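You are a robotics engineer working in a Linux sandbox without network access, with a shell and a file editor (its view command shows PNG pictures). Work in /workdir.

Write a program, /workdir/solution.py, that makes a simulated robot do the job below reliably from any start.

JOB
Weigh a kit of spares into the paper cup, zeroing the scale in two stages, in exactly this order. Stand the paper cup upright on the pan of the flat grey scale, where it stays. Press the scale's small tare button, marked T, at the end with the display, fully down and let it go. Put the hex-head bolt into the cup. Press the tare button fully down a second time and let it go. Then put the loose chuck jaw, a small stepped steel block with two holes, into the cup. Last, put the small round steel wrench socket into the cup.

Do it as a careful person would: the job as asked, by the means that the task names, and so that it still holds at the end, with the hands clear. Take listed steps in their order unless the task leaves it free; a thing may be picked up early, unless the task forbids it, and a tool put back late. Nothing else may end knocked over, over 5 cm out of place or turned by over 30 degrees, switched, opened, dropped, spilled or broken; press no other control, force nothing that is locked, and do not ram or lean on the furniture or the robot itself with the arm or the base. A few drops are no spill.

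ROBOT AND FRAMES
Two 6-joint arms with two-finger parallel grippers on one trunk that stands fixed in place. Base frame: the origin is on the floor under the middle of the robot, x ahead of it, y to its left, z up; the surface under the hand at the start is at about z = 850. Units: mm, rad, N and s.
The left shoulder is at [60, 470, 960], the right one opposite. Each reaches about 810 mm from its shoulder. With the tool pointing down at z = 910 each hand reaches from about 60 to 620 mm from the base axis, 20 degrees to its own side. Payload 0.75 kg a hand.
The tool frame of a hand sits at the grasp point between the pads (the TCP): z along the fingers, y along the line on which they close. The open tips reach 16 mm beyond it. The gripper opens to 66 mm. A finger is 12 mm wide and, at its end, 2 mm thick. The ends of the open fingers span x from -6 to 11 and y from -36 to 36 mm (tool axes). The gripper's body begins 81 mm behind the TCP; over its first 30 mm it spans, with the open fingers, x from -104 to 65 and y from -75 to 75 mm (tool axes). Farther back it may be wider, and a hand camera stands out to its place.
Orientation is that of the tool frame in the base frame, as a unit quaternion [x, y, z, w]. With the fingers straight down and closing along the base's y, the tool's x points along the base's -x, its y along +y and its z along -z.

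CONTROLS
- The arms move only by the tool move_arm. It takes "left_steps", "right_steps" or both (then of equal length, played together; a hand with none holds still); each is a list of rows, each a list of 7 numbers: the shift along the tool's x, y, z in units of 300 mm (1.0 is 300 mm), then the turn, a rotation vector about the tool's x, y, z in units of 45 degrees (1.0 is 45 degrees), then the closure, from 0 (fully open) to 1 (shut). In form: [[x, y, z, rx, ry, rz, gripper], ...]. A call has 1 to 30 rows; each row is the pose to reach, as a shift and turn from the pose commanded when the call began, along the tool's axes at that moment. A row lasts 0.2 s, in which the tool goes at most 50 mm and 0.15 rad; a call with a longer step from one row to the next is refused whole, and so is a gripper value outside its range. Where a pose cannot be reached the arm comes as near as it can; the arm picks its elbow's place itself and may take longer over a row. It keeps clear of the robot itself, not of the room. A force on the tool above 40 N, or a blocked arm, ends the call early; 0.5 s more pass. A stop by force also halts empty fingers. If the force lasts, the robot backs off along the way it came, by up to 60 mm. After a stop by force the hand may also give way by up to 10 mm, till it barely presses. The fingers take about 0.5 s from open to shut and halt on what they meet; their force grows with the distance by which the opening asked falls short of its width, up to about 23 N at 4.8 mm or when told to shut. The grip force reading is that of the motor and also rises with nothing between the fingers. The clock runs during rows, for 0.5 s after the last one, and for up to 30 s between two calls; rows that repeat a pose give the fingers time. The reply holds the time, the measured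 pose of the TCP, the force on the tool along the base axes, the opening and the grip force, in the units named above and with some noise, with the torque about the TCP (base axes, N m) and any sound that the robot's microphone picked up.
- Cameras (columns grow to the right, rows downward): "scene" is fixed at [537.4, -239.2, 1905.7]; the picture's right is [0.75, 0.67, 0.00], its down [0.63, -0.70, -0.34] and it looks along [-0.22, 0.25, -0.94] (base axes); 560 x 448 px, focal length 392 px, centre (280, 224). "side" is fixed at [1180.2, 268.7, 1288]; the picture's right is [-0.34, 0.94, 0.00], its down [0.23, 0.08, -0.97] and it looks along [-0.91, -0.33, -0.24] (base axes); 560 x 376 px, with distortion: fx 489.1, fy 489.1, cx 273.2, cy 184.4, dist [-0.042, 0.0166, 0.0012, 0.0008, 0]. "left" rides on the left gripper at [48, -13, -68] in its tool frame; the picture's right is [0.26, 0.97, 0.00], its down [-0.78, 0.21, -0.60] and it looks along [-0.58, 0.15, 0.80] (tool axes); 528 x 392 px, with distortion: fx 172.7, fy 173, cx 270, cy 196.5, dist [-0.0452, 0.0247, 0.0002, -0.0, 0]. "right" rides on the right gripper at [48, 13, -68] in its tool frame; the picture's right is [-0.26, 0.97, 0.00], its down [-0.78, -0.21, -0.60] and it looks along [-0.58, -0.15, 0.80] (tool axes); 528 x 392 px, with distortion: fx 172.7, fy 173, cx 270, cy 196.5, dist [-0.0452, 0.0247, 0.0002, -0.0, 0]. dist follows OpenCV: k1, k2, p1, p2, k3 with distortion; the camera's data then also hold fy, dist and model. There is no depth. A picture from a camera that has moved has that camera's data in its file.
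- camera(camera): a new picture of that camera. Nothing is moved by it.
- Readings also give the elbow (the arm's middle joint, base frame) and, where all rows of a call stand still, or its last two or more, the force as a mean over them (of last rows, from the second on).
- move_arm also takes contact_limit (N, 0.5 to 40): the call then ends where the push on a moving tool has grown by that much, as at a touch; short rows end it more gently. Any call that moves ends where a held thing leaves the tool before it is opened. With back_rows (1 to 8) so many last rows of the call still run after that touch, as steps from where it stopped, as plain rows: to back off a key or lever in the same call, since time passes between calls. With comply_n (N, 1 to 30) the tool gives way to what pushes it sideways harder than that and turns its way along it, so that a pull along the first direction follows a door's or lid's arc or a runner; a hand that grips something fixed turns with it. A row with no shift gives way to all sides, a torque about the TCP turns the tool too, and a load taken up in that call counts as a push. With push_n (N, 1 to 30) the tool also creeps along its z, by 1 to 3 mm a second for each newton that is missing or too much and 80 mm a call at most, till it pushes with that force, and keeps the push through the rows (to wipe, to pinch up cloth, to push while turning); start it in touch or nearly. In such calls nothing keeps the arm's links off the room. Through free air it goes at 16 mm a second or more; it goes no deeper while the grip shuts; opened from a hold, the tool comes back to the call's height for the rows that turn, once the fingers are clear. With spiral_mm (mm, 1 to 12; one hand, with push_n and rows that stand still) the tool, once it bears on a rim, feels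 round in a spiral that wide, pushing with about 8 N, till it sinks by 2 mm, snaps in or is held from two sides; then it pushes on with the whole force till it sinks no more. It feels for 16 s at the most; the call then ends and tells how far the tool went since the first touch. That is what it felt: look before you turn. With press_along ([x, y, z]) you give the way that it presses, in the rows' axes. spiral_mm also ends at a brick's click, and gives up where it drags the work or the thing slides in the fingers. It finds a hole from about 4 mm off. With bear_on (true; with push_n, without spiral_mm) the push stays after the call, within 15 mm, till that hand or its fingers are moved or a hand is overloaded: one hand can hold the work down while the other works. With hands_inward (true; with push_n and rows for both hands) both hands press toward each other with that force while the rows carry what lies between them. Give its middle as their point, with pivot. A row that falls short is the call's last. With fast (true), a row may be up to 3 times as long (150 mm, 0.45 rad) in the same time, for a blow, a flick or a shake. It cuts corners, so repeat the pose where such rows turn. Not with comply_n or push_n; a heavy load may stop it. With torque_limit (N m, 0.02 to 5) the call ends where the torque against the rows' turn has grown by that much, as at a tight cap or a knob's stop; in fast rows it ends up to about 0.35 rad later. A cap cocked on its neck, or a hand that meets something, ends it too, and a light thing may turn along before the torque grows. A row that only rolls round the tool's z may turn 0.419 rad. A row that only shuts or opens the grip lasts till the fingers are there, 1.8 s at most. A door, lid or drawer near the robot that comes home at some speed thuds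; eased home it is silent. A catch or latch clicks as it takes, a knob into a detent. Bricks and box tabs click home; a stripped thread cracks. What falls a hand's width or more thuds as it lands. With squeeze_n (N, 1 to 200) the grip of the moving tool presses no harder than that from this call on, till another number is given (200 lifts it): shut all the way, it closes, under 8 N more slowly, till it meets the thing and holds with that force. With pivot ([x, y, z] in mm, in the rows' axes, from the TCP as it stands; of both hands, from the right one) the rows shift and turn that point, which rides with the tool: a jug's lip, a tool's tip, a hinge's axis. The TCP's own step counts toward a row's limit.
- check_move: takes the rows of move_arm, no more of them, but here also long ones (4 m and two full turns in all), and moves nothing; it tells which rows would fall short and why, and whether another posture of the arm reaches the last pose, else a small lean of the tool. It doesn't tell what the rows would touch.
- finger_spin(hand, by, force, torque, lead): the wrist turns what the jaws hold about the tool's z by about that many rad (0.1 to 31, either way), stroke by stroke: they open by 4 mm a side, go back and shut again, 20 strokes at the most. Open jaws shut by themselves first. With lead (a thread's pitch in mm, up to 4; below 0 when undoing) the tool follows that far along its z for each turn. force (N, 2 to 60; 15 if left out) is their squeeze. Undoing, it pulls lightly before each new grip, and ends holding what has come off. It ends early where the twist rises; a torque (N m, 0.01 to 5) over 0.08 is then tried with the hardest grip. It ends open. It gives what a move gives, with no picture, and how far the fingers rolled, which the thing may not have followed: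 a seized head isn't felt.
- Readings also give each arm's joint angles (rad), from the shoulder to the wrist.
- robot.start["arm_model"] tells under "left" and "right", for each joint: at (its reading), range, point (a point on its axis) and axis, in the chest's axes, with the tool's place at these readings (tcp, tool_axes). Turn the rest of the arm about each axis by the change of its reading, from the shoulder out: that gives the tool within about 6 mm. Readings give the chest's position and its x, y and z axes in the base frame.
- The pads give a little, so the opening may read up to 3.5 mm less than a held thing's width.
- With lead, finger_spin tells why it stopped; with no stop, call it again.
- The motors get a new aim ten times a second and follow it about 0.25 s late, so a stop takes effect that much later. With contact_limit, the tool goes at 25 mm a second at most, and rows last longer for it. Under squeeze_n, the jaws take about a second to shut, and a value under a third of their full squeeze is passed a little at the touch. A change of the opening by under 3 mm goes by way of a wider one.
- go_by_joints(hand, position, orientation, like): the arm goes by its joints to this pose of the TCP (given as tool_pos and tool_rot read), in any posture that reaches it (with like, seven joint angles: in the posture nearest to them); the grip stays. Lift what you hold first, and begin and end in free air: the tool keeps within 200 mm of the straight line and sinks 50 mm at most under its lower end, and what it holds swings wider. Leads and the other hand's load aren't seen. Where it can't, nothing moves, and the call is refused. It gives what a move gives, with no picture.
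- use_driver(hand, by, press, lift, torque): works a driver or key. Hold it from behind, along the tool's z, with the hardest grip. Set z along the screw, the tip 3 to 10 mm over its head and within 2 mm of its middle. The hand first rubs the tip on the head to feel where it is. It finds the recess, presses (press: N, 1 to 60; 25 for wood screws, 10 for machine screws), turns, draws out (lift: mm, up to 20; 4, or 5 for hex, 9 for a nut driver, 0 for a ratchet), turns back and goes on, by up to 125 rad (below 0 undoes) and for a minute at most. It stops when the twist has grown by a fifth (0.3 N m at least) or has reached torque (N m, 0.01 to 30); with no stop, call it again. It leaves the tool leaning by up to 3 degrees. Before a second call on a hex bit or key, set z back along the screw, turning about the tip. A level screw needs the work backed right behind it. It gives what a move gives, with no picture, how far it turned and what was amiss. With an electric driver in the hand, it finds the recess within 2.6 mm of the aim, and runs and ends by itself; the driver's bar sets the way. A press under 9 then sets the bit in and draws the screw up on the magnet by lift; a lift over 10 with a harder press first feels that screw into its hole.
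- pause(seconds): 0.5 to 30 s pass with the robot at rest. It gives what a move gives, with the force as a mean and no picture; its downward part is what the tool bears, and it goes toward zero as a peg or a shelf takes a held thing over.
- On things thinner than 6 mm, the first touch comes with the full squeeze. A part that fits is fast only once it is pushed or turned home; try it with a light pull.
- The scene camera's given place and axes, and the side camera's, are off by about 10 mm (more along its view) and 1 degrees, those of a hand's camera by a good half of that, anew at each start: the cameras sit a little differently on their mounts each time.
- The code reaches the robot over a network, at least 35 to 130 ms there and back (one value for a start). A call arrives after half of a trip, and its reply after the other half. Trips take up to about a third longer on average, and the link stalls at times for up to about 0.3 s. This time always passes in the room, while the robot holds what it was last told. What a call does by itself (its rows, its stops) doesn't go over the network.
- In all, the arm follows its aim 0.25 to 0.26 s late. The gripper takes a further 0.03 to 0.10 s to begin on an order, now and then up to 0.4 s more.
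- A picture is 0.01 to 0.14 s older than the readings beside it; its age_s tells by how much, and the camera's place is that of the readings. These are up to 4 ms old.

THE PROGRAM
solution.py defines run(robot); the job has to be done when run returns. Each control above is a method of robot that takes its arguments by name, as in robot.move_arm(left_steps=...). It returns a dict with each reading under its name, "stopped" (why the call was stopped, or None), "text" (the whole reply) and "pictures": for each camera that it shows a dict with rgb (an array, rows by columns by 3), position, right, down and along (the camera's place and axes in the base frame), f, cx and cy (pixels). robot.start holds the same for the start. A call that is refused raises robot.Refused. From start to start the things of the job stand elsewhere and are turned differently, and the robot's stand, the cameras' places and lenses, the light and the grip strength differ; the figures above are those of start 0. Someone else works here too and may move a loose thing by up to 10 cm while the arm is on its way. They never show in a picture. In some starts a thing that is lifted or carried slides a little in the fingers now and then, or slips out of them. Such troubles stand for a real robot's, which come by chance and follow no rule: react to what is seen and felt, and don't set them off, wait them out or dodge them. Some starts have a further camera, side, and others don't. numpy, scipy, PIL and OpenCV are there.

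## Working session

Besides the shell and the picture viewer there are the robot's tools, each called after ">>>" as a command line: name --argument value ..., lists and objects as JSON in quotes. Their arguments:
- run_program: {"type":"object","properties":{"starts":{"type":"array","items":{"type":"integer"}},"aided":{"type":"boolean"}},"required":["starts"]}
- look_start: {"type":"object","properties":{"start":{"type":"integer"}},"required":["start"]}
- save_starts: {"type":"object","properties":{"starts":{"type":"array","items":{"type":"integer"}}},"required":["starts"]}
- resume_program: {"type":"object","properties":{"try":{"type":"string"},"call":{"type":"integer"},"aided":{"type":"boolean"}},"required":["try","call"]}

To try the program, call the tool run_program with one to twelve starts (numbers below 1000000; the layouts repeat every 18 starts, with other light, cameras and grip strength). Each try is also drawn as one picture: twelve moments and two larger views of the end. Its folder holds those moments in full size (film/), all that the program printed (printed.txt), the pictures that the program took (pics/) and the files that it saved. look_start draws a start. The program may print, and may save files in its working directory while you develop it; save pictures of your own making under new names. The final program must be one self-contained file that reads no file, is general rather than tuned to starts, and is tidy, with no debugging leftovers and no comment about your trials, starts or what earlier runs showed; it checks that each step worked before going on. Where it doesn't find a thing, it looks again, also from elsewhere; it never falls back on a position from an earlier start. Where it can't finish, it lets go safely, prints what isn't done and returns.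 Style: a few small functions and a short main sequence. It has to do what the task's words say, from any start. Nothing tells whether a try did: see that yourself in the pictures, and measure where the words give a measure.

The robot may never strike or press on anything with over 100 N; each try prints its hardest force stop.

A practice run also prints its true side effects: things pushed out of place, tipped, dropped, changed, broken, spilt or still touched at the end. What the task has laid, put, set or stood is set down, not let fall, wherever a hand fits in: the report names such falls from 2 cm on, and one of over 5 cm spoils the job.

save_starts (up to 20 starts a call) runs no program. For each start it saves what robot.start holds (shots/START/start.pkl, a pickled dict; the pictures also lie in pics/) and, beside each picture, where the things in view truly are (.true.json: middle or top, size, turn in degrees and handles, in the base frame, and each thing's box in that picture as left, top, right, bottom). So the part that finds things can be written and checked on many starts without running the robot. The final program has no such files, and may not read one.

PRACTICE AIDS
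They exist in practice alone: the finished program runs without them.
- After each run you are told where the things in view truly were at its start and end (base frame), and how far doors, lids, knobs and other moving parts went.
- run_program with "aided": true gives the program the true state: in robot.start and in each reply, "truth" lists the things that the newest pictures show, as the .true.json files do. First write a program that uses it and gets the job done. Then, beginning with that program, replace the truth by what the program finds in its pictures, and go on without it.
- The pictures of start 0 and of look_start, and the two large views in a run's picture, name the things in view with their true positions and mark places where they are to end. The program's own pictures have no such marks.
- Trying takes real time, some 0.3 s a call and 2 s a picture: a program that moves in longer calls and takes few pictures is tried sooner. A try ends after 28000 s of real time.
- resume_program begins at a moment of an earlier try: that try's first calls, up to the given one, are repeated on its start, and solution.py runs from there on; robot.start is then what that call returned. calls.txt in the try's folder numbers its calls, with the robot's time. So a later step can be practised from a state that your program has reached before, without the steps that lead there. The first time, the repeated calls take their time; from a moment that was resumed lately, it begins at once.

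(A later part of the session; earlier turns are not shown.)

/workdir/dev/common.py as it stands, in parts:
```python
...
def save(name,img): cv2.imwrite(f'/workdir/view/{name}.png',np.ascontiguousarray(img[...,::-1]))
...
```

```bash
cd /workdir && cat solution.py
```

```text
"""Weighs a kit of spares into a paper cup, zeroing the scale in two stages.

Things are found by fitting models of their edges to the pictures. Each arm first corrects its
kinematics by looking at the scale, and then steers its fingertips by the corrected model.
Lengths are in mm. A pose is (x, y, z of the foot, yaw); a pixel is a complex number.
"""
from collections import namedtuple
from contextlib import suppress
from itertools import product

import cv2
import numpy as np
from scipy.ndimage import gaussian_filter, map_coordinates
from scipy.optimize import least_squares
from scipy.spatial import ConvexHull
from scipy.spatial.transform import Rotation as Rot

BENCH, PAN, CUP_HEIGHT = 850.0, 868.0, 112.0
RIM = PAN + CUP_HEIGHT
CLEAR = RIM + 45                                # fingertips and load pass over the cup at this height
PAN_MIDDLE, BUTTON = (0, -18, 18), (-55, 86, 21)  # in the scale's frame
TIPS = np.array([5.0, 0.0, 16.0])               # the fingertips in the tool frame
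HAND, STRETCH = 216, 580                        # fingertips to wrist; easy reach of the wrist
UP = np.array([0.0, 0.0, 1.0])
norm = np.linalg.norm


class Missed(Exception):
    """An attempt has failed, with the hand empty; it may be repeated."""


class Slipped(Missed):
    """What was carried has left the fingers."""


class Trouble(Exception):
    """A step cannot be finished."""


# ---------------------------------------------------------------- geometry

def unit(v):
    return v / norm(v, axis=-1, keepdims=True)


def turn(axis, degrees):
    return Rot.from_rotvec(np.radians(degrees) * np.asarray(axis)).as_matrix()


def grid(*axes):
    return np.stack(np.meshgrid(*axes, indexing="ij"), -1).reshape(-1, len(axes)).astype(float)


def span(half, step):
    return np.arange(-(half // step), half // step + 1) * step


def on(pose, point):
    """A point of a thing's own frame, in the base frame."""
    return pose[:3] + turn(UP, np.degrees(pose[3])) @ point


def ring(radius, z, x=0.0, y=0.0, n=16):
    a = np.arange(n) * 2 * np.pi / n
    return np.c_[x + radius * np.cos(a), y + radius * np.sin(a), np.full(n, z)]


def prism(outline, *levels):
    return np.array([(p[0], p[1], z) for p in outline for z in levels])


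def closed(points):
    return np.r_[points, points[:1]]


def samples(a, b, faces, step):
    """Rows of a shape along one edge: point, tangent and the normals of the two faces that meet."""
    n = max(1, round(norm(b - a) / step))
    return [(a + (b - a) * (t + 0.5) / n, (b - a) / n, *faces) for t in range(n)]


def edges(pieces, step):
    """The shape of a solid made of convex pieces."""
    rows = []
    for corners in pieces:
        hull = ConvexHull(corners)
        for i, k in np.ndindex(hull.neighbors.shape):
            j = hull.neighbors[i, k]
            faces = hull.equations[[i, j], :3]
            if i < j and faces[0] @ faces[1] < 0.9999:
                rows += samples(*corners[np.delete(hull.simplices[i], k)], faces, step)
    return np.array(rows)


def lines(paths, step):
    """The shape of lines that show from every side."""
    return np.array([row for path in paths for a, b in zip(path, path[1:]) for row in samples(a, b, (UP, -UP), step)])


def placed(shape, pose):
    """The shape at a pose, or at each of many poses."""
    pose = np.asarray(pose, float)[..., None, None, :]
    c, s = np.cos(pose[..., 3]), np.sin(pose[..., 3])
    x, y, z = np.moveaxis(shape, -1, 0)
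    out = np.stack(np.broadcast_arrays(c * x - s * y, s * x + c * y, z), -1)
    out[..., :1, :] += pose[..., :3]
    return out


# ---------------------------------------------------------------- the things

def scale_shape():
    corners = ring(18.4, 18) @ turn(UP, 11.25).T
    corners[:, :2] += np.sign(corners[:, :2]) * [66.8, 91.2]
    display = prism([(-30.1, 74.5), (30.7, 74.5), (30.7, 97.1), (-30.1, 97.1)], 18)
    button = ring(9.4, 0) + BUTTON
    return np.r_[lines([closed(corners)], 10), lines([closed(display), closed(button)], 5)]


def bolt_pieces():
    head, shank = prism(ring(9.8, 0, n=6), -29, -22), prism(ring(5, 0), -22, 29)
    return [piece[:, [2, 0, 1]] @ turn((0, 1, 0), 4).T + 7 * UP for piece in (head, shank)]


def jaw_pieces():
    body = [(25, 10.5), (25, -10.5), (-19, 10.5), (-19, -10.5), (-25, 0.5), (-25, -0.5)]
    step = [(-12, 10.5), (-12, -10.5), (-9.5, 0), (-22, 3), (-22, -3)]
    holes = [prism(ring(4.7, 0, x, n=10), 25.9, 26) for x in (0, 14)]
    return [prism(body, 0, 26), prism(step, 26, 36)] + holes


def resting(pieces, roll, pitch, step=5):
    """The shape of a solid that has been turned over (degrees) and lies on the bench."""
    pieces = [piece @ (turn((0, 1, 0), pitch) @ turn((1, 0, 0), roll)).T for piece in pieces]
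    low, high = np.concatenate(pieces).min(0), np.concatenate(pieces).max(0)
    return edges([piece - np.r_[(low + high)[:2] / 2, low[2]] for piece in pieces], step)


# least: the score that counts as seen; boxy: easily taken for a straight edge;
# the fingers close along the thing's y, on its width, at grip_at
Thing = namedtuple("Thing", "name shape least width grip_at round boxy", defaults=(None, None, False, False))
SCALE = Thing("scale", scale_shape(), 0.25)
CUP = Thing("paper cup", edges([np.r_[ring(29.3, 0, n=32), ring(45.2, 114, n=32)]], 12), 0.3, 2, round=True)

# each part as it stands, and then as it may lie after a fall
BOLT = [Thing("bolt", edges(bolt_pieces(), 5), 0.38, 10, (-3, 0, 4))]
JAW = [Thing("chuck jaw", resting(jaw_pieces(), 0, 0), 0.33, 21, (-1, 0, 12)),
       Thing("chuck jaw", resting(jaw_pieces(), 90, 0), 0.3, 27, (2, 5, 7), boxy=True),
       Thing("chuck jaw", resting(jaw_pieces(), -90, 0), 0.3, 27, (2, -5, 7), boxy=True),
       Thing("chuck jaw", resting(jaw_pieces(), 180, 15), 0.3, 21, (0, 0, 16), boxy=True),
       Thing("chuck jaw", resting(jaw_pieces(), 0, 90), 0.3, 21, (-4, 0, 24), boxy=True)]
SOCKET = [Thing("socket", resting([prism(ring(10, 0, n=20), 0, 14)], 0, 0, 4), 0.4, 23, (0, 0, 10), round=True),
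          Thing("socket", resting([prism(ring(10, 0, n=20), 0, 14)], 0, 90, 4), 0.35, 23, (0, 0, 7), boxy=True)]

# a finger's end and the gripper's body, from the fingertips in the tool's axes
FINGER = np.array([(7.2, 15.4, -20), (5.2, 0, 0), (-5.2, 0, 0), (-12.2, 1.8, -20)])
OUTLINE = [(-109, 28), (-109, -28), (-40, -75), (30, -75), (60, -32), (60, 32), (30, 75), (-40, 75)]
BODY = prism(lines([closed(prism(OUTLINE, 0))], 25)[:, 0], -95, -125)


# ---------------------------------------------------------------- seeing

class View:
    """A picture as a field of edges: strength and doubled direction, as a complex number."""

    def __init__(self, picture):
        self.picture = picture
        self.position = picture["position"]
        self.axes = np.array([picture[k] for k in ("right", "down", "along")])
        image = np.sqrt(picture["rgb"].astype("f4") + 8)
        fine, coarse = (gaussian_filter(image, (s, s, 0), (0, 1, 0)) + 1j * gaussian_filter(image, (s, s, 0), (1, 0, 0))
                        for s in (0.8, 2.5))
        self.field = gaussian_filter(((fine - coarse) ** 2).mean(-1), 0.6)
        self.floor = max(0.04 ** 2, 6 * np.median(abs(self.field)))
        self.sharp = self.field / (abs(self.field) + self.floor)
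        self.soft = gaussian_filter(self.sharp, 1.2)
        self.open = np.pad(np.ones(np.subtract(self.field.shape, 6), bool), 3)

    def project(self, points):
        p = self.picture
        local = (points - self.position) @ self.axes.T
        z = (local[..., 0] + 1j * local[..., 1]) / np.maximum(local[..., 2], 1)
        k, r2 = p.get("dist", (0, 0)), np.minimum(z.real ** 2 + z.imag ** 2, 4)
        return p["f"] * z * (1 + k[0] * r2 + k[1] * r2 ** 2) + p["cx"] - 0.5 + 1j * (p["cy"] - 0.5)

    def at(self, image, px):
        h, w = image.shape
        return image[np.clip(np.rint(px.imag), 0, h - 1).astype(int), np.clip(np.rint(px.real), 0, w - 1).astype(int)]

    def away_from(self, points):
        """Each pixel's distance from the picture of the points' convex hull."""
        px = self.project(points)
        hull = cv2.convexHull(np.c_[px.real, px.imag].round().clip(-1e4, 1e4).astype(np.int32))
        return cv2.distanceTransform(cv2.fillConvexPoly(np.ones(self.open.shape, np.uint8), hull, 0), cv2.DIST_L2, 3)

    def clutter(self, shape):
        """How busy the picture is just outside the shape."""
        away = self.away_from(shape[:, 0])
        band = (away > 3) & (away < 9) & self.open
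        return abs(self.sharp[band]).sum() / (band.sum() + 1)

    def trace(self, shape):
        """Each sample's pixel, normal and length in the picture (0 where it makes no visible edge)."""
        point, tangent, face1, face2 = np.moveaxis(shape, -2, 0)
        sight = self.position - point
        front1, front2 = (face1 * sight).sum(-1) > 0, (face2 * sight).sum(-1) > 0
        drawn = (front1 != front2) | front1 & ((face1 * face2).sum(-1) < 0.85)
        px = self.project(point)
        normal = 10j * (self.project(point + 0.1 * tangent) - px) + 1e-9
        return px, normal / abs(normal), drawn * abs(normal)

    def score(self, shape, field):
        """How well the picture's edges follow the shape's, from -1 to 1."""
        px, normal, length = self.trace(shape)
        seen = length * self.at(self.open, px)
        match = (self.at(field, px) / normal ** 2).real
        return (match * seen).sum(-1) / np.maximum(seen.sum(-1), 0.7 * length.sum(-1) + 1)

    def bias(self, shape):
        """How much of the score is owed to edges of one direction alone, as along a seam."""
        px, normal, length = self.trace(shape)
        match, share = (self.at(self.sharp, px) / normal ** 2).real, length / (length.sum() + 1)
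        return abs((match - match @ share) * normal ** 2 @ share)

    def snap(self, shape, reach):
        """The edge within reach (pixels) of each sample, and a weight that measures across it."""
        px, normal, length = self.trace(shape)
        steps = np.arange(-reach, reach + 0.1, 0.2)
        probe = px[:, None] + normal[:, None] * steps
        match = (map_coordinates(self.field, [probe.imag, probe.real], order=1) / normal[:, None] ** 2).real
        best = (gaussian_filter(match, (0, 2)) * np.exp(-(steps / reach) ** 2)).argmax(1)
        strength = np.maximum(match[np.arange(len(px)), best], 0)
        weight = strength / (strength + self.floor) * np.sqrt(np.minimum(length / 3, 1)) * self.at(self.open, px)
        return px + normal * steps[best], weight / normal


def fit(scene, start, spread, reaches=(4, 3, 2), found=None):
    """The x near start for which the (view, shape) pairs of scene(x) lie best on the edges found."""
    def misfit(x):
        gaps = np.concatenate([((view.project(shape[:, 0]) - px) * across).real
                               for (view, shape), (px, across) in zip(scene(x), found)])
        return np.r_[gaps / (1 + 2 * gaps ** 2) ** 0.25, (x - start) / spread]

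    x = np.array(start, float)
    for reach in reaches:
        found = found or [view.snap(shape, reach) for view, shape in scene(x)]
        x, found = least_squares(misfit, x, x_scale=spread, max_nfev=15).x, None
    return x


def rank(view, shape, poses):
    """The poses that fit best, best first: all are tried on a few samples, the better ones on more."""
    order = np.random.default_rng(0).permutation(len(shape))
    for share in (6, 2, 1):
        part = shape[order[:len(shape) // share]]
        chunks = np.array_split(poses, len(poses) // 500 + 1)
        scores = np.concatenate([view.score(placed(part, chunk), view.soft) for chunk in chunks])
        poses = poses[np.argsort(-scores)[:max(500, len(poses) // 10)]]
    return poses


def refine(view, shape, pose, rise=0.3):
    """The score and the pose after a fit that may change the height by about rise."""
    pose = fit(lambda p: [(view, placed(shape, p))], pose, np.array([20, 20, rise, 0.3]))
    return view.score(placed(shape, pose), view.sharp), pose


def sightings(view, thing, centre, half, level):
    """(score, pose) of the places within half of centre where the thing may rest on level, best first."""
    shape, step = thing.shape, 2 * norm(view.position - centre[:3]) / view.picture["f"]
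    radius = norm(shape[:, 0, :2], axis=1).max()
    spots = grid(centre[0] + span(half, step), centre[1] + span(half, step), 0, 0)
    spots[:, 2] = level(spots)
    keep = view.at(view.open, view.project(placed(shape[::len(shape) // 12], spots)[:, :, 0])).mean(1) > 0.4
    if radius < 35:
        near = view.project(spots[:, None, :3] + np.r_[ring(10, 10, n=8), ring(5, 20, n=4)])
        keep &= abs(view.at(view.soft, near)).mean(1) > 0.1
    yaws = 0 if thing.round else np.arange(0, 2 * np.pi, 1.3 * step / radius)
    poses, found = rank(view, shape, (spots[keep, None] + grid(0, 0, 0, yaws)).reshape(-1, 4)), []
    while len(poses) and len(found) < 10:
        score, pose = refine(view, shape, poses[0], 3 if thing is CUP else 0.3)
        score -= 0.7 * view.clutter(placed(shape, pose)) + thing.boxy * view.bias(placed(shape, pose))
        found.append((score, np.r_[pose[:2], poses[0, 2], pose[3]]))
        poses = poses[norm(poses[:, :2] - poses[0, :2], axis=1) > 3 * step]
    return sorted(found, key=lambda f: -f[0])


# ---------------------------------------------------------------- moving

class Arm:
    """One arm, steered by its fingertips' place and the tool's axes (as columns)."""

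    def __init__(self, robot, side):
        self.robot, self.side, self.reading = robot, side, robot.start
        self.model = robot.start["arm_model"][side]
        self.chest = np.array(robot.start["chest position"])
        self.flaws = np.r_[0, 0.02, np.zeros(7), 12, np.zeros(3)]  # joint offsets, shift, the lens's tilt
        self.sign = np.sign(self.shoulder[1])
        self.closure, self.load = 0.0, None
        self.find_lens(robot.start["pictures"][side])

    @property
    def shoulder(self):
        return self.chest + self.model["point"][1] + self.flaws[7:10]

    @property
    def gap(self):
        return self.reading[f"{self.side}_finger_gap"]

    @property
    def joints(self):
        return np.array(self.reading[f"{self.side}_joint angles"])

    def find_lens(self, picture):
        """Where the hand's camera sits, from how it sees the fingertips."""
        right, along = unit(np.array([(0.256 * self.sign, 0.9667, 0), (-0.577, 0.153 * self.sign, 0.802)]))
        view = View(picture)
        view.position = np.array([48, -13 * self.sign, -68]) - TIPS
        view.axes = np.array([right, np.cross(along, right), along])
        finger = FINGER + (0, self.gap / 2 + 0.5, 0)
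        shape = lines([finger, finger * (1, -1, 1)], 2)
        shift = rank(view, shape, grid(span(14, 1.5), span(14, 1.5), span(16, 2), 0))[0]
        shift = fit(lambda p: [(view, placed(shape, p))], shift, np.array([20, 20, 20, 1e-4]), (3, 2))
        self.lens, self.lens_axes = view.position - shift[:3], view.axes

    def forward(self, joints, flaws):
< truncated lines 327-471 >
...""
        local = (points[..., :2] - self.scale[:2]) @ turn(UP, np.degrees(self.scale[3]))[:2, :2]
        return (abs(local - middle) - half).max(-1)

    def level(self, points):
        return np.where(self.off_scale(points) < 0, PAN, BENCH)

    def park(self, but=None):
        for arm in self.arms:
            if arm is not but:
                arm.park()

    def calibrate(self, arm):
        self.park(arm)
        return arm.calibrate(self.scale)

    def arm_for(self, point):
        """The arm that has the point near, and best on its own side of the pan; the other one is parked."""
        side = np.sign(point[1] - on(self.scale, PAN_MIDDLE)[1])
        arm = min(self.arms, key=lambda a: norm(point[:3] - a.shoulder) + 120 * (a.sign != side))
        self.park(arm)
        return arm

    def failed(self, thing, pose):
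        return sum(name == thing.name and norm(pose[:2] - place[:2]) < 20 for name, place in self.failures)

    def plausible(self, thing, pose):
        """Not so where gripping has failed thrice, or for a part on the scale's button and display."""
        return self.failed(thing, pose) < 3 and (thing is CUP or self.off_scale(pose, (0, 90), (85, 28)) > 0)

    def sightings(self, view, things, near, half):
        """(margin over the least score, thing, pose), best first."""
        found = [(score - thing.least, thing, pose) for thing in things
                 for score, pose in sightings(view, thing, near, half, self.level) if self.plausible(thing, pose)]
        return sorted(found, key=lambda f: -f[0])

    def confirm(self, views, thing, near, half):
        """The pose of the thing, expected within half of near, from the first of the views that shows it."""
        for view in views:
            for margin, _, pose in self.sightings(view, [thing], near, half):
                if margin > -0.1:
                    return pose
        raise Missed

    def survey(self, shift):
        """Each hand looks over its half of the bench; shift gives other points of view."""
        self.views = []
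        for arm in self.arms[::-1]:
            self.park(arm)
            for x, y in ((270, 380), (400, 380), (530, 380), (520, 140), (400, 130), (270, 130)):
                point = np.array([x - 40 * shift, arm.sign * (y + 80 * shift), BENCH])
                self.views.append(arm.look_at(point, 200, 30 * shift))

    def hints(self, things, near):
        """The three places in the survey that look most like one of the things, if given within 25 cm of near."""
        def close(point, limit):
            return near is None or norm(point[:2] - near[:2]) < limit

        found = [f for view in self.views if close(view.target, 330) for f in self.sightings(view, things, view.target, 200)]
        places = []
        for margin, _, pose in sorted(found, key=lambda f: -f[0]):
            if margin > -0.15 and close(pose, 250) and all(norm(pose[:2] - other[:2]) > 40 for other in places):
                places.append(pose)
        return places[:3]

    def look_round(self, things, places, doubt=0):
        """The thing and pose that show best within 13 cm of the places, or None; a clear sighting ends the looking."""
        best, found = -doubt, None
        for place, (twist, lean) in product(places, ((0, 0), (50, 25), (-50, 25))):
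            arm, place = self.arm_for(place), np.r_[place[:2], self.level(place)]
            view = arm.look_at(place, 260, twist, 25) if things[0] is CUP else arm.look_at(place, 190, twist, lean)
            for margin, *sighting in self.sightings(view, things, place, 130)[:1]:
                if margin > best:
                    best, found = margin, sighting
            if best > 0.1:
                break
        return found

    def search(self, things, near=None, surveys=3):
        """The same, at the places that the last survey suggests, and then after new surveys with a lower bar."""
        for made in range(surveys + 1):
            if made:
                self.survey((0, 1, -1)[made - 1])
            if found := self.look_round(things, self.hints(things, near), 0.05 * max(made - 1, 0)):
                return found
        raise Trouble(f"the {things[0].name} wasn't found")

    def free_attitude(self, arm, tips, headings, gap):
        """The most upright tool axes, of these headings, that are in reach and clear of cup and scale."""
        out = arm.outward(tips)
        heading, bearing, lean = np.radians(grid(headings, np.arange(0, 360, 30), np.arange(0, 41, 4))).T
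        tilt = Rot.from_rotvec(lean[:, None] * np.c_[np.cos(bearing), np.sin(bearing), 0 * lean])
        axes = (tilt * Rot.from_rotvec(heading[:, None] * UP)).as_matrix() * (-1, 1, -1)
        twist = abs(np.angle(np.exp(1j * heading) / (out[0] + 1j * out[1]), deg=True))
        body = tips + BODY @ axes.transpose(0, 2, 1)
        fingers = tips + grid((-8, 7), (-1, 1), -10) * (1, gap / 2 + 9, 1) @ axes.transpose(0, 2, 1)
        to_cup = np.maximum(norm(body[..., :2] - self.cup[:2], axis=-1) - 45, body[..., 2] - RIM).min(1)
        to_scale = np.maximum(self.off_scale(fingers), fingers[..., 2] - PAN).min(1)
        stretch = norm(tips + 50 * UP - HAND * axes[:, :, 2] - arm.shoulder, axis=1)
        faults = np.maximum([twist - 120, 5 - to_scale, 3 * (18 - to_cup), 3 * (stretch - STRETCH)], 0).sum(0)
        return axes[(np.degrees(lean + abs(axes[:, 2, 1])) + twist / 20 + faults).argmin()]

    def pan_spot(self):
        """A place for the cup, well on the pan, that both arms reach."""
        offsets = grid(span(24, 4), span(24, 4), 0)
        spots = on(self.scale, PAN_MIDDLE) + offsets
        far = [norm((spots - arm.shoulder)[:, :2], axis=1) - easy for arm, easy in zip(self.arms, (610, 565))]
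        return spots[(np.maximum(far, 0).sum(0) + 0.3 * norm(offsets, axis=1)).argmin()]

    def follow_scale(self, view):
        """Takes the scale's new pose if the view shows that it has been moved."""
        if refine(view, SCALE.shape, self.scale)[0] < 0.3:
            for score, pose in sightings(view, SCALE, self.scale, 110, lambda points: BENCH)[:1]:
                if score > 0.35 and norm(pose[:3] - self.scale[:3]) > 25:
                    self.scale = pose

    def sees_cup(self, views, near, slack=20):
        """Whether one of the views shows the cup upright, its foot on the pan to within slack."""
        for view in views:
            self.follow_scale(view)
            with suppress(Missed):
                pose = self.confirm([view], CUP, near, 45)
                if self.off_scale(pose, PAN_MIDDLE[:2], (44, 41)) < slack:
                    self.cup = pose
                    return True
        return False


# ---------------------------------------------------------------- the steps

def find_scale(bench):
    """Finds the scale, from above or else from a hand, and calibrates both arms on it."""
    middle = np.array([420, 0, BENCH])
    for arm in (None, *bench.arms):
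        bench.park()
        view = arm.look_at(middle, 360) if arm else View(bench.robot.camera(camera="scene")["pictures"]["scene"])
        for score, pose in sightings(view, SCALE, middle, 240, lambda points: BENCH)[:1]:
            bench.scale = pose
            if score > SCALE.least and all(bench.calibrate(a) for a in bench.arms):
                return
    raise Trouble("the scale wasn't found")


def pinch(arm, foot, lean):
    """Fingertips and axes that pinch the cup's wall, at the side as seen from the shoulder."""
    out = arm.outward(foot)
    axes = turn(out, -7) @ arm.attitude(foot, 0, lean)
    return foot + (CUP_HEIGHT - 9) * UP + 42 * np.cross(UP, out) + 4 * out + 9 * axes[:, 2], axes


def carry_cup(bench, arm, pose, goal):
    """Takes the cup by its rim and sets it down at the goal."""
    lean = max(arm.lean_for(pinch(arm, foot + 25 * UP, 0)[0]) for foot in (goal, pose[:3]))
    tips, axes = pinch(arm, pose[:3], lean)
    above = tips + 10 * UP - 20 * arm.outward(tips)
    arm.move(above - 115 * axes[:, 2], axes)
    pose = bench.confirm((arm.look_from(above - back * axes[:, 2], axes) for back in (80, 130)), CUP, pose, 20)
    tips, axes = pinch(arm, pose[:3], lean)
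    arm.closure = 0.5
    if not arm.lower(tips, axes, (50, 30, 12)):
        raise Missed
    arm.take(CUP)
    arm.reach(tips + (PAN + 20 - pose[2]) * UP, axes, 6, 15)
    tips, axes = pinch(arm, goal, lean)
    arm.reach(tips + 20 * UP, axes, 10, 20)
    arm.lower(tips - UP, axes, (10,))
    arm.grip(40)


def stand_cup(bench):
    """Carries the cup till it is seen standing well on the pan."""
    bench.survey(0)
    found = bench.search([CUP])
    for _ in range(6):
        _, pose = found
        arm, goal = bench.arm_for(pose), bench.pan_spot()
        try:
            carry_cup(bench, arm, pose, goal)
        except Missed:
            bench.failures.append((CUP.name, pose))
        last = arm.pose()[0]
        arm.withdraw()
        if norm((last - goal)[:2]) < 100 and bench.sees_cup((arm.look_at(goal, 260, t, 25) for t in (0, 40)), goal, 0):
            return
        found = bench.look_round([CUP], [last]) or bench.search([CUP])
    raise Trouble("the cup couldn't be stood on the pan")


def push(arm, button, axes):
    """Pushes with shut fingers in small steps till the button clicks, and two more so that it is fully down."""
    arm.grip(0)
    clicked, further = False, 2
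    for height in (35, 18, 10, *[-2] * 9):
        arm.move(np.r_[button[:2], min(button[2] + height, arm.pose()[0][2] - 3)], axes, 10)
        further -= clicked
        clicked |= "click" in arm.reading["text"]
        if not further or arm.reading["stopped"]:
            break
    arm.withdraw()
    return clicked


def press_tare(bench):
    """Finds the button from close by and pushes it; its click shows that the press took."""
    panel = SCALE.shape[SCALE.shape[:, 0, 1] > 50]
    for attempt in range(3):
        button = on(bench.scale, BUTTON)
        arm = bench.arm_for(button)
        axes = bench.free_attitude(arm, button, np.arange(0, 360, 15), 0)
        arm.reach(button - 190 * axes[:, 2], axes, 25)
        arm.move(button - (70 + 30 * attempt) * axes[:, 2], axes)
        view = arm.look()
        poses = bench.scale + grid(span(16, 1.5), span(16, 1.5), span(6, 6), 0)
        score, pose = refine(view, panel, rank(view, panel, poses)[0], 5)
        clicked = score > 0.3 and push(arm, on(pose, BUTTON), axes)
        arm.reach(button - 170 * axes[:, 2], axes, 15)
        if clicked:
            return
        bench.follow_scale(arm.look_at(bench.scale[:3], 280))
    raise Trouble("the tare button wasn't found or didn't click")


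def grasp(bench, arm, part, pose):
    """Fingertips and axes that grip the part, a little lower after each failure there."""
    tips = on(pose, part.grip_at) - 2.5 * bench.failed(part, pose) * UP
    headings = np.degrees(pose[3]) + np.arange(0, 360, 15 if part.round else 180)
    return tips, bench.free_attitude(arm, tips, headings, part.width + 20)


def pick(bench, arm, part, pose):
    """Grips the part after a last look from just above it; returns the fingertips' place and axes."""
    tips, axes = grasp(bench, arm, part, pose)
    arm.move(tips + 90 * UP - 60 * axes[:, 2], axes)
    views = (arm.look_from(tips + 55 * UP - back * axes[:, 2], axes) for back in (0, 35))
    tips, axes = grasp(bench, arm, part, bench.confirm(views, part, pose, 20))
    arm.closure = 1 - (part.width + 20) / 66
    if not arm.lower(tips, axes, (40, 25, 10)):
        raise Missed
    arm.take(part, 7)
    return tips, axes


def hover(bench, arm, height):
    """A view from right above the cup."""
    tips = bench.cup[:3] + (CUP_HEIGHT + height) * UP
    return arm.look_from(tips, arm.upright(tips))


def carry_part(bench, arm, tips, axes):
    """Takes the part that was gripped at tips over the cup, or sets it back if the cup isn't there."""
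    arm.reach(tips + 60 * UP, axes, 15, 15)
    arm.rise(CLEAR)
    if not bench.sees_cup((hover(bench, arm, height) for height in (45, 90)), bench.cup):
        arm.reach(np.r_[tips[:2], CLEAR], arm.upright(tips + (CLEAR - BENCH) * UP), 15)
        arm.lower(tips, axes, (60, 30, 10))
        arm.grip(arm.gap + 20)
        raise Trouble("the cup no longer stands on the pan")


def release(bench, arm):
    """Lets go as deep in the cup as the fingers fit, and shuts them at the rim to see that they are empty."""
    rim = bench.cup[:3] + CUP_HEIGHT * UP
    axes, gap = arm.upright(rim), arm.gap
    for wider in (7, 16):
        depth = (59.5 - 0.75 * (gap + wider)) * (1 - arm.lean_for(rim) / 70)
        arm.lower(rim - depth * UP, axes, (depth + 20, depth - 10, 10))
        arm.grip(gap + wider)
        arm.reach(rim, axes, 8, 15)
        arm.grip(0)
        if arm.gap < 3:
            return
    arm.grip(50)


def bring(bench, stances):
    """Takes the part into the cup; if it is moved away or falls, it is looked for again."""
    name, things, lost, over_cup = stances[0].name, stances[:1], None, False
    try:
        found = bench.search(things)
        for _ in range(8):
            part, pose = found
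            arm = bench.arm_for(pose)
            try:
                grip, over_cup = pick(bench, arm, part, pose), False
                carry_part(bench, arm, *grip)
                return release(bench, arm)
            except Slipped:
                things, lost, bench.views = stances, arm.pose()[0], []
                over_cup = norm((lost - bench.cup[:3])[:2]) < 70
            except Missed:
                bench.failures.append((name, pose))
            finally:
                arm.withdraw()
            found = (bench.look_round(things, [pose if lost is None else lost])
                     or bench.search(things, lost, 1 if over_cup else 3))
        raise Trouble(f"the {name} couldn't be held")
    except Trouble:
        if not over_cup:
            raise
        print(f"The {name} slipped out over the cup and isn't on the bench, so it is taken to lie inside.")


def put_in(bench, stances):
    """Brings the part and sees that the cup still stands."""
    bring(bench, stances)
    arm = min(bench.arms, key=lambda a: norm(a.pose()[0] - bench.cup[:3]))
    if not bench.sees_cup((arm.look_at(bench.cup[:3], 240, twist) for twist in (0, 40)), bench.cup):
        raise Trouble("the cup no longer stands on the pan")


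def run(robot):
    bench = Bench(robot)
    steps = [("find the scale", find_scale),
             ("stand the cup on the pan", stand_cup),
             ("tare", press_tare),
             ("put in the bolt", put_in, BOLT),
             ("tare again", press_tare),
             ("put in the chuck jaw", put_in, JAW),
             ("put in the socket", put_in, SOCKET)]
    try:
        while steps:
            _, step, *things = steps[0]
            step(bench, *things)
            steps.pop(0)
    except (Trouble, robot.Refused) as why:
        print(f"Stopped: {why}. Not done: {', '.join(step[0] for step in steps)}.")
    bench.park()
```

View /workdir/runs/020_start102/film.png

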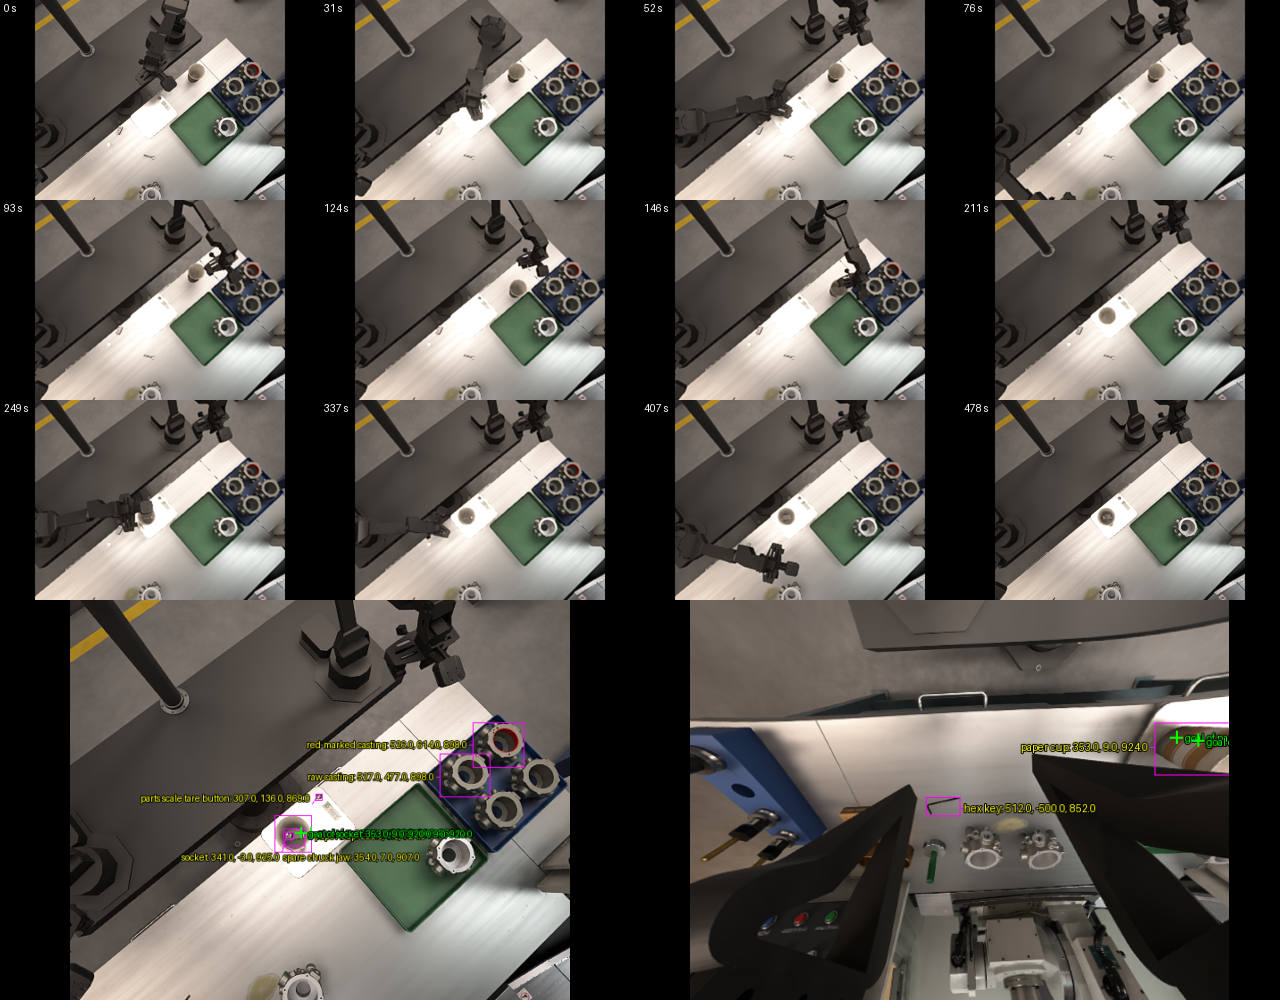

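```bash
cd /workdir && sed -n 325,472p solution.py
```

```text
    def forward(self, joints, flaws):
        m, axes, shift = self.model, np.eye(3), self.chest + flaws[7:10]
        turns = Rot.from_rotvec(np.array(m["axis"]) * (joints + flaws[:7] - m["at"])[:, None]).as_matrix()
        for point, joint in zip(np.array(m["point"]), turns):
            shift, axes = shift + axes @ (point - joint @ point), axes @ joint
        tool = axes @ np.transpose(m["tool_axes"])
        return shift + axes @ m["tcp"] + tool @ TIPS, tool

    def pose(self):
        return self.forward(self.joints, self.flaws)

    def outward(self, point):
        return unit((point - self.shoulder) * (1, 1, 0))

    def attitude(self, point, twist=0, lean=0):
        """Fingers down, twisted about the vertical and then leaning away from the shoulder (degrees)."""
        x, y, _ = self.outward(point)
        return turn((y, -x, 0), lean) @ turn(UP, np.degrees(np.arctan2(y, x)) + twist) @ np.diag([-1, 1, -1])

    def lean_for(self, point, back=0):
        """The least lean with which the fingers easily come to within back of the point."""
        for lean in range(70):
            if norm(point - (HAND + back) * self.attitude(point, 0, lean)[:, 2] - self.shoulder) < STRETCH:
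                break
        return lean

    def upright(self, point):
        return self.attitude(point, 0, self.lean_for(point))

    def play(self, rows, **options):
        self.reading = self.robot.move_arm(**{f"{self.side}_steps": rows}, **options)
        if self.load and self.gap < 0.4 * self.load.width:
            self.load = None
            raise Slipped

    def move(self, tips, axes, step=35):
        """Shifts the command by what is missing; returns how far off the fingertips still are."""
        here, now = self.pose()
        shift = Rot.from_quat(self.reading[f"{self.side}_tool_rot"]).inv().apply(tips - here)
        spin = Rot.from_matrix(now.T @ axes).as_rotvec()
        n = int(1 + max(norm(shift) / step, norm(spin) / 0.12))
        rows = [[*(shift * t / 300), *(spin * t * 4 / np.pi), self.closure] for t in np.arange(1, n + 1) / n]
        self.play(rows[:30], pivot=TIPS.tolist())
        return norm(self.pose()[0] - tips)

    def reach(self, tips, axes, within=6, step=35):
        return any(self.move(tips, axes, step) < within for _ in range(3))

    def lower(self, tips, axes, heights):
        """Comes down in stages, since the soft joints overshoot long moves; False if something is in the way."""
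        for height in (*heights, 0):
            off = self.move(tips + height * UP, axes, 15)
        return off < 3 or self.move(tips, axes) < 8

    def rise(self, height):
        tips = self.pose()[0]
        if tips[2] < height - 8:
            tips[2] = height
            self.reach(tips, self.upright(tips), 12)

    def grip(self, gap, ease=0):
        """Works the fingers; ease (mm) unburdens their tips without lifting them."""
        self.closure, self.load = float(np.clip(1 - gap / 66, 0, 1)), None
        self.play([[0, 0, -ease / 300, 0, 0, 0, self.closure]] * 2)
        if self.reading["stopped"]:
            self.play([[0, 0, 0, 0, 0, 0, self.closure]] * 2)

    def take(self, thing, ease=0):
        """Shuts the fingers on the thing, and opens them again if they meet something of another width."""
        self.grip(0, ease)
        if not 0.42 * thing.width < self.gap < thing.width + 9:
            self.grip(thing.width + 20)
            raise Missed
        self.load = thing

    def withdraw(self):
        """Backs out of whatever the fingers are at, and opens them only then."""
        tips, axes = self.pose()
        if tips[2] < RIM + 20:
            self.reach(tips + 30 * UP - 50 * axes[:, 2], axes, 15, 15)
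        self.closure = 0.0

    def park(self):
        spot = self.shoulder + (200, -45 * self.sign, 180)
        if norm(self.pose()[0] - spot) > 50:
            self.rise(CLEAR)
            self.move(spot, self.attitude(spot))

    def aim(self, view, flaws):
        """Gives a view of the hand's camera the place that it has with these flaws."""
        tips, axes = self.forward(view.joints, flaws)
        axes = axes @ Rot.from_rotvec(flaws[10:]).as_matrix()
        view.position, view.axes = tips + axes @ self.lens, self.lens_axes @ axes.T
        return view

    def look(self):
        """A view from the hand, with the fingers masked."""
        self.reading = self.robot.pause(seconds=0.5)
        view = View(self.robot.camera(camera=self.side)["pictures"][self.side])
        view.joints = self.joints
        self.aim(view, self.flaws)
        tips, axes = self.pose()
        finger = np.r_[FINGER[1:3], FINGER[[0, 3]] * (2.4, 3.5, 3.5)] + (0, self.gap / 2, 0)
        for sign in (1, -1):
            view.open &= view.away_from(tips + finger * (1, sign, 1) @ axes.T) > 4
        return view

    def look_from(self, tips, axes):
        self.reach(tips, axes, 10, 25)
        return self.look()

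    def look_at(self, point, distance, twist=0, lean=0):
        axes = self.attitude(point, twist, max(lean, self.lean_for(point, distance)))
        self.move(point - distance * axes[:, 2], axes)
        view = self.look()
        view.target = point
        return view

    def calibrate(self, scale):
        """Fits the flaws so that views from several postures all show the scale at its pose."""
        shape, start, views, found = placed(SCALE.shape, scale), self.flaws, [], []
        spread = np.r_[0.007, 0.004, 0.004, 0.004, 0.012, 0.006, 0.012, 10, 10, 2, 0.0024, 0.0024, 0.0024]
        for distance, twist, lean in ((260, 0, 0), (190, 60, 0), (190, -60, 0), (240, 0, 35), (150, 0, 0)):
            view = self.look_at(scale[:3] + 18 * UP, distance, twist, lean)
            half = (90, 60, 60, 25, 25)[len(views)]
            poses = scale + grid(span(half, 4), span(half, 4), span(15, 15), span(0.18, 0.03))
            score, pose = refine(view, SCALE.shape, rank(view, SCALE.shape, poses)[0], 20)
            if score > 0.4:
                views.append(view)
                found.append(view.snap(placed(SCALE.shape, pose), 3))
                self.flaws = fit(lambda flaws: [(self.aim(v, flaws), shape) for v in views], start, spread, found=found)
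        return len(views) >= 3


# ---------------------------------------------------------------- the bench

class Bench:
    """The two arms and what they know of the things before them."""

    def __init__(self, robot):
        self.robot, self.arms = robot, (Arm(robot, "left"), Arm(robot, "right"))
        self.scale = self.cup = None  # poses; the cup's once it stands on the pan
        self.views, self.failures = [], []

    def off_scale(self, points, middle=(0, 0), half=(85, 110)):
        """How far the points lie outside the scale, or a rectangle on it, seen from above."""
        local = (points[..., :2] - self.scale[:2]) @ turn(UP, np.degrees(self.scale[3]))[:2, :2]
```

```bash
cd /workdir && head -c 1800 runs/020_start102/calls.txt; echo; ls runs/020_start102/film; ls runs/020_start102/pics | head -20; for d in runs/020_start*; do echo $d $(wc -l < $d/calls.txt) $(wc -c < $d/printed.txt) $(ls $d/pics | wc -l); done
```

```text
1 2.7 s move_arm
2 3.7 s move_arm
3 3.8 s camera
4 19.3 s move_arm
5 20.4 s pause
6 20.6 s camera
7 24.3 s move_arm
8 25.4 s pause
9 25.5 s camera
10 30.5 s move_arm
11 31.6 s pause
12 31.7 s camera
13 35.2 s move_arm
14 36.2 s pause
15 36.3 s camera
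16 38.8 s move_arm
17 39.9 s pause
18 39.9 s camera
19 43.6 s move_arm
20 46.6 s move_arm
21 47.7 s pause
22 47.8 s camera
23 51.6 s move_arm
24 52.7 s pause
25 52.8 s camera
26 58.0 s move_arm
27 59.1 s pause
28 59.2 s camera
29 62.8 s move_arm
30 63.9 s pause
31 64.0 s camera
32 66.0 s move_arm
33 67.0 s pause
34 67.1 s camera
35 70.7 s move_arm
36 71.7 s pause
37 71.8 s camera
38 73.4 s move_arm
39 74.4 s pause
40 74.5 s camera
41 76.0 s move_arm
42 77.1 s pause
43 77.2 s camera
44 79.3 s move_arm
45 80.4 s pause
46 80.5 s camera
47 81.8 s move_arm
48 82.9 s pause
49 83.0 s camera
50 84.5 s move_arm
51 85.5 s pause
52 85.6 s camera
53 88.3 s move_arm
54 89.5 s move_arm
55 90.6 s pause
56 90.7 s camera
57 92.2 s move_arm
58 93.2 s pause
59 93.3 s camera
60 94.8 s move_arm
61 95.9 s pause
62 96.0 s camera
63 98.1 s move_arm
64 99.2 s pause
65 99.3 s camera
66 100.6 s move_arm
67 101.6 s pause
68 101.7 s camera
69 103.4 s move_arm
70 104.5 s pause
71 104.6 s camera
72 116.3 s move_arm
73 117.4 s pause
74 117.5 s camera
75 119.7 s move_arm
76 120.7 s move_arm
77 121.8 s pause
78 121.9 s camera
79 123.9 s move_arm
80 124.9 s move_arm
81 125.9 s move_arm
82 126.7 s move_arm
83 127.9 s move_arm
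84 129.1 s move_arm
85 130.9 s move_arm
86 132.4 s move_arm
87 133.5 s pause
88 133.6 s camera
89 135.9 s move_arm
90 136.9 s move_arm
91 137.9 s pause
92 138.0 s camera
93 140.2 s move_arm
94 141.2 s move_arm
95 142.2 s move_arm
96 143.0 s move_arm
97 144.4 s move_arm
98 145.6 s move_arm
99 146.6 s move_arm
100 150.4 s move_arm
101 151.
00_0s.png
01_31s.png
02_52s.png
03_76s.png
04_93s.png
05_124s.png
06_146s.png
07_211s.png
08_249s.png
09_337s.png
10_407s.png
11_478s.png
000_left.json
000_left.png
000_right.json
000_right.png
000_scene.json
000_scene.png
000_side.json
000_side.png
003_scene.json
003_scene.png
007_left.json
007_left.png
011_left.json
011_left.png
015_left.json
015_left.png
019_left.json
019_left.png
022_left.json
022_left.png
runs/020_start100 227 0 88
runs/020_start101 234 0 92
runs/020_start102 289 0 124
runs/020_start103 234 0 94
runs/020_start104 219 0 88
runs/020_start105 223 0 90
runs/020_start106 219 0 88
runs/020_start107 221 0 88
runs/020_start108 221 0 88
runs/020_start109 248 0 104
runs/020_start110 221 0 88
runs/020_start111 291 0 118
```

```bash
cd /workdir && cat > dev/sheet.py <<'EOF'
import sys, glob, os
from PIL import Image, ImageDraw
run, first, out = sys.argv[1], int(sys.argv[2]), sys.argv[3]
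last = int(sys.argv[4]) if len(sys.argv) > 4 else 9999
fs = [f for f in sorted(glob.glob(f'runs/{run}/pics/*.png')) if first <= int(os.path.basename(f)[:3]) <= last]
W,H=316,235
cols=5
rows=(len(fs)+cols-1)//cols
im=Image.new('RGB',(W*cols,H*rows))
d=ImageDraw.Draw(im)
for i,f in enumerate(fs):
    im.paste(Image.open(f).convert('RGB').resize((W,H)),((i%cols)*W,(i//cols)*H))
    d.text(((i%cols)*W+3,(i//cols)*H+3),os.path.basename(f),fill=(255,255,0))
im.save(out)
print(len(fs))
EOF
for s in 102 111 109 101; do echo $s; ls runs/020_start$s/pics/*.png | xargs -n1 basename | tr '\n' ' ' | sed 's/.png//g'; echo; done
```

```text
102
000_left 000_right 000_scene 000_side 003_scene 007_left 011_left 015_left 019_left 022_left 027_right 031_right 035_right 039_right 042_right 046_right 049_right 053_right 056_right 060_right 063_right 068_left 071_left 075_left 079_left 082_left 086_left 090_left 094_left 106_left 111_left 130_left 135_left 151_right 155_right 169_right 181_right 186_left 202_right 205_right 209_right 213_right 226_right 231_right 242_right 254_right 257_right 260_right 263_right 267_right 270_right 273_right 277_left 280_left 283_left 286_left 290_left 293_left 297_right 301_right 313_right 324_right 
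111
000_left 000_right 000_scene 000_side 004_scene 008_left 012_left 016_left 019_left 023_left 028_right 032_right 036_right 039_right 043_right 047_right 050_right 054_right 057_right 061_right 064_right 069_left 073_left 076_left 080_left 083_left 086_left 090_left 094_left 114_left 119_left 136_right 139_right 143_right 146_right 150_right 153_right 158_left 161_left 165_left 170_right 181_right 185_right 189_right 203_right 206_right 210_right 215_right 230_right 243_right 248_left 265_right 270_right 283_right 294_right 297_right 303_right 315_right 327_right 
109
000_left 000_right 000_scene 000_side 003_scene 007_left 011_left 015_left 019_left 022_left 027_right 031_right 035_right 039_right 042_right 046_right 049_right 053_right 056_right 060_right 063_right 068_left 072_left 075_left 079_left 082_left 086_left 090_left 094_left 112_left 117_left 133_right 136_right 140_right 144_left 148_left 151_left 156_right 160_right 163_right 168_right 181_right 195_right 200_left 216_right 220_right 233_right 245_right 248_right 253_right 268_right 282_right 
101
000_left 000_right 000_scene 000_side 003_scene 007_left 011_left 015_left 019_left 022_left 027_right 031_right 035_right 039_right 042_right 046_right 049_right 053_right 056_right 060_right 063_right 068_left 071_left 075_left 078_left 082_left 085_left 089_left 093_left 113_left 118_left 134_right 140_right 153_right 168_right 174_left 189_right 194_right 207_right 223_right 226_right 230_right 233_right 237_right 250_right 264_right 
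```

```bash
cd /workdir && python3 dev/sheet.py 020_start102 86 /tmp/sheet102.png && python3 dev/sheet.py 020_start111 114 /tmp/sheet111.png
```

```text
36
30
```

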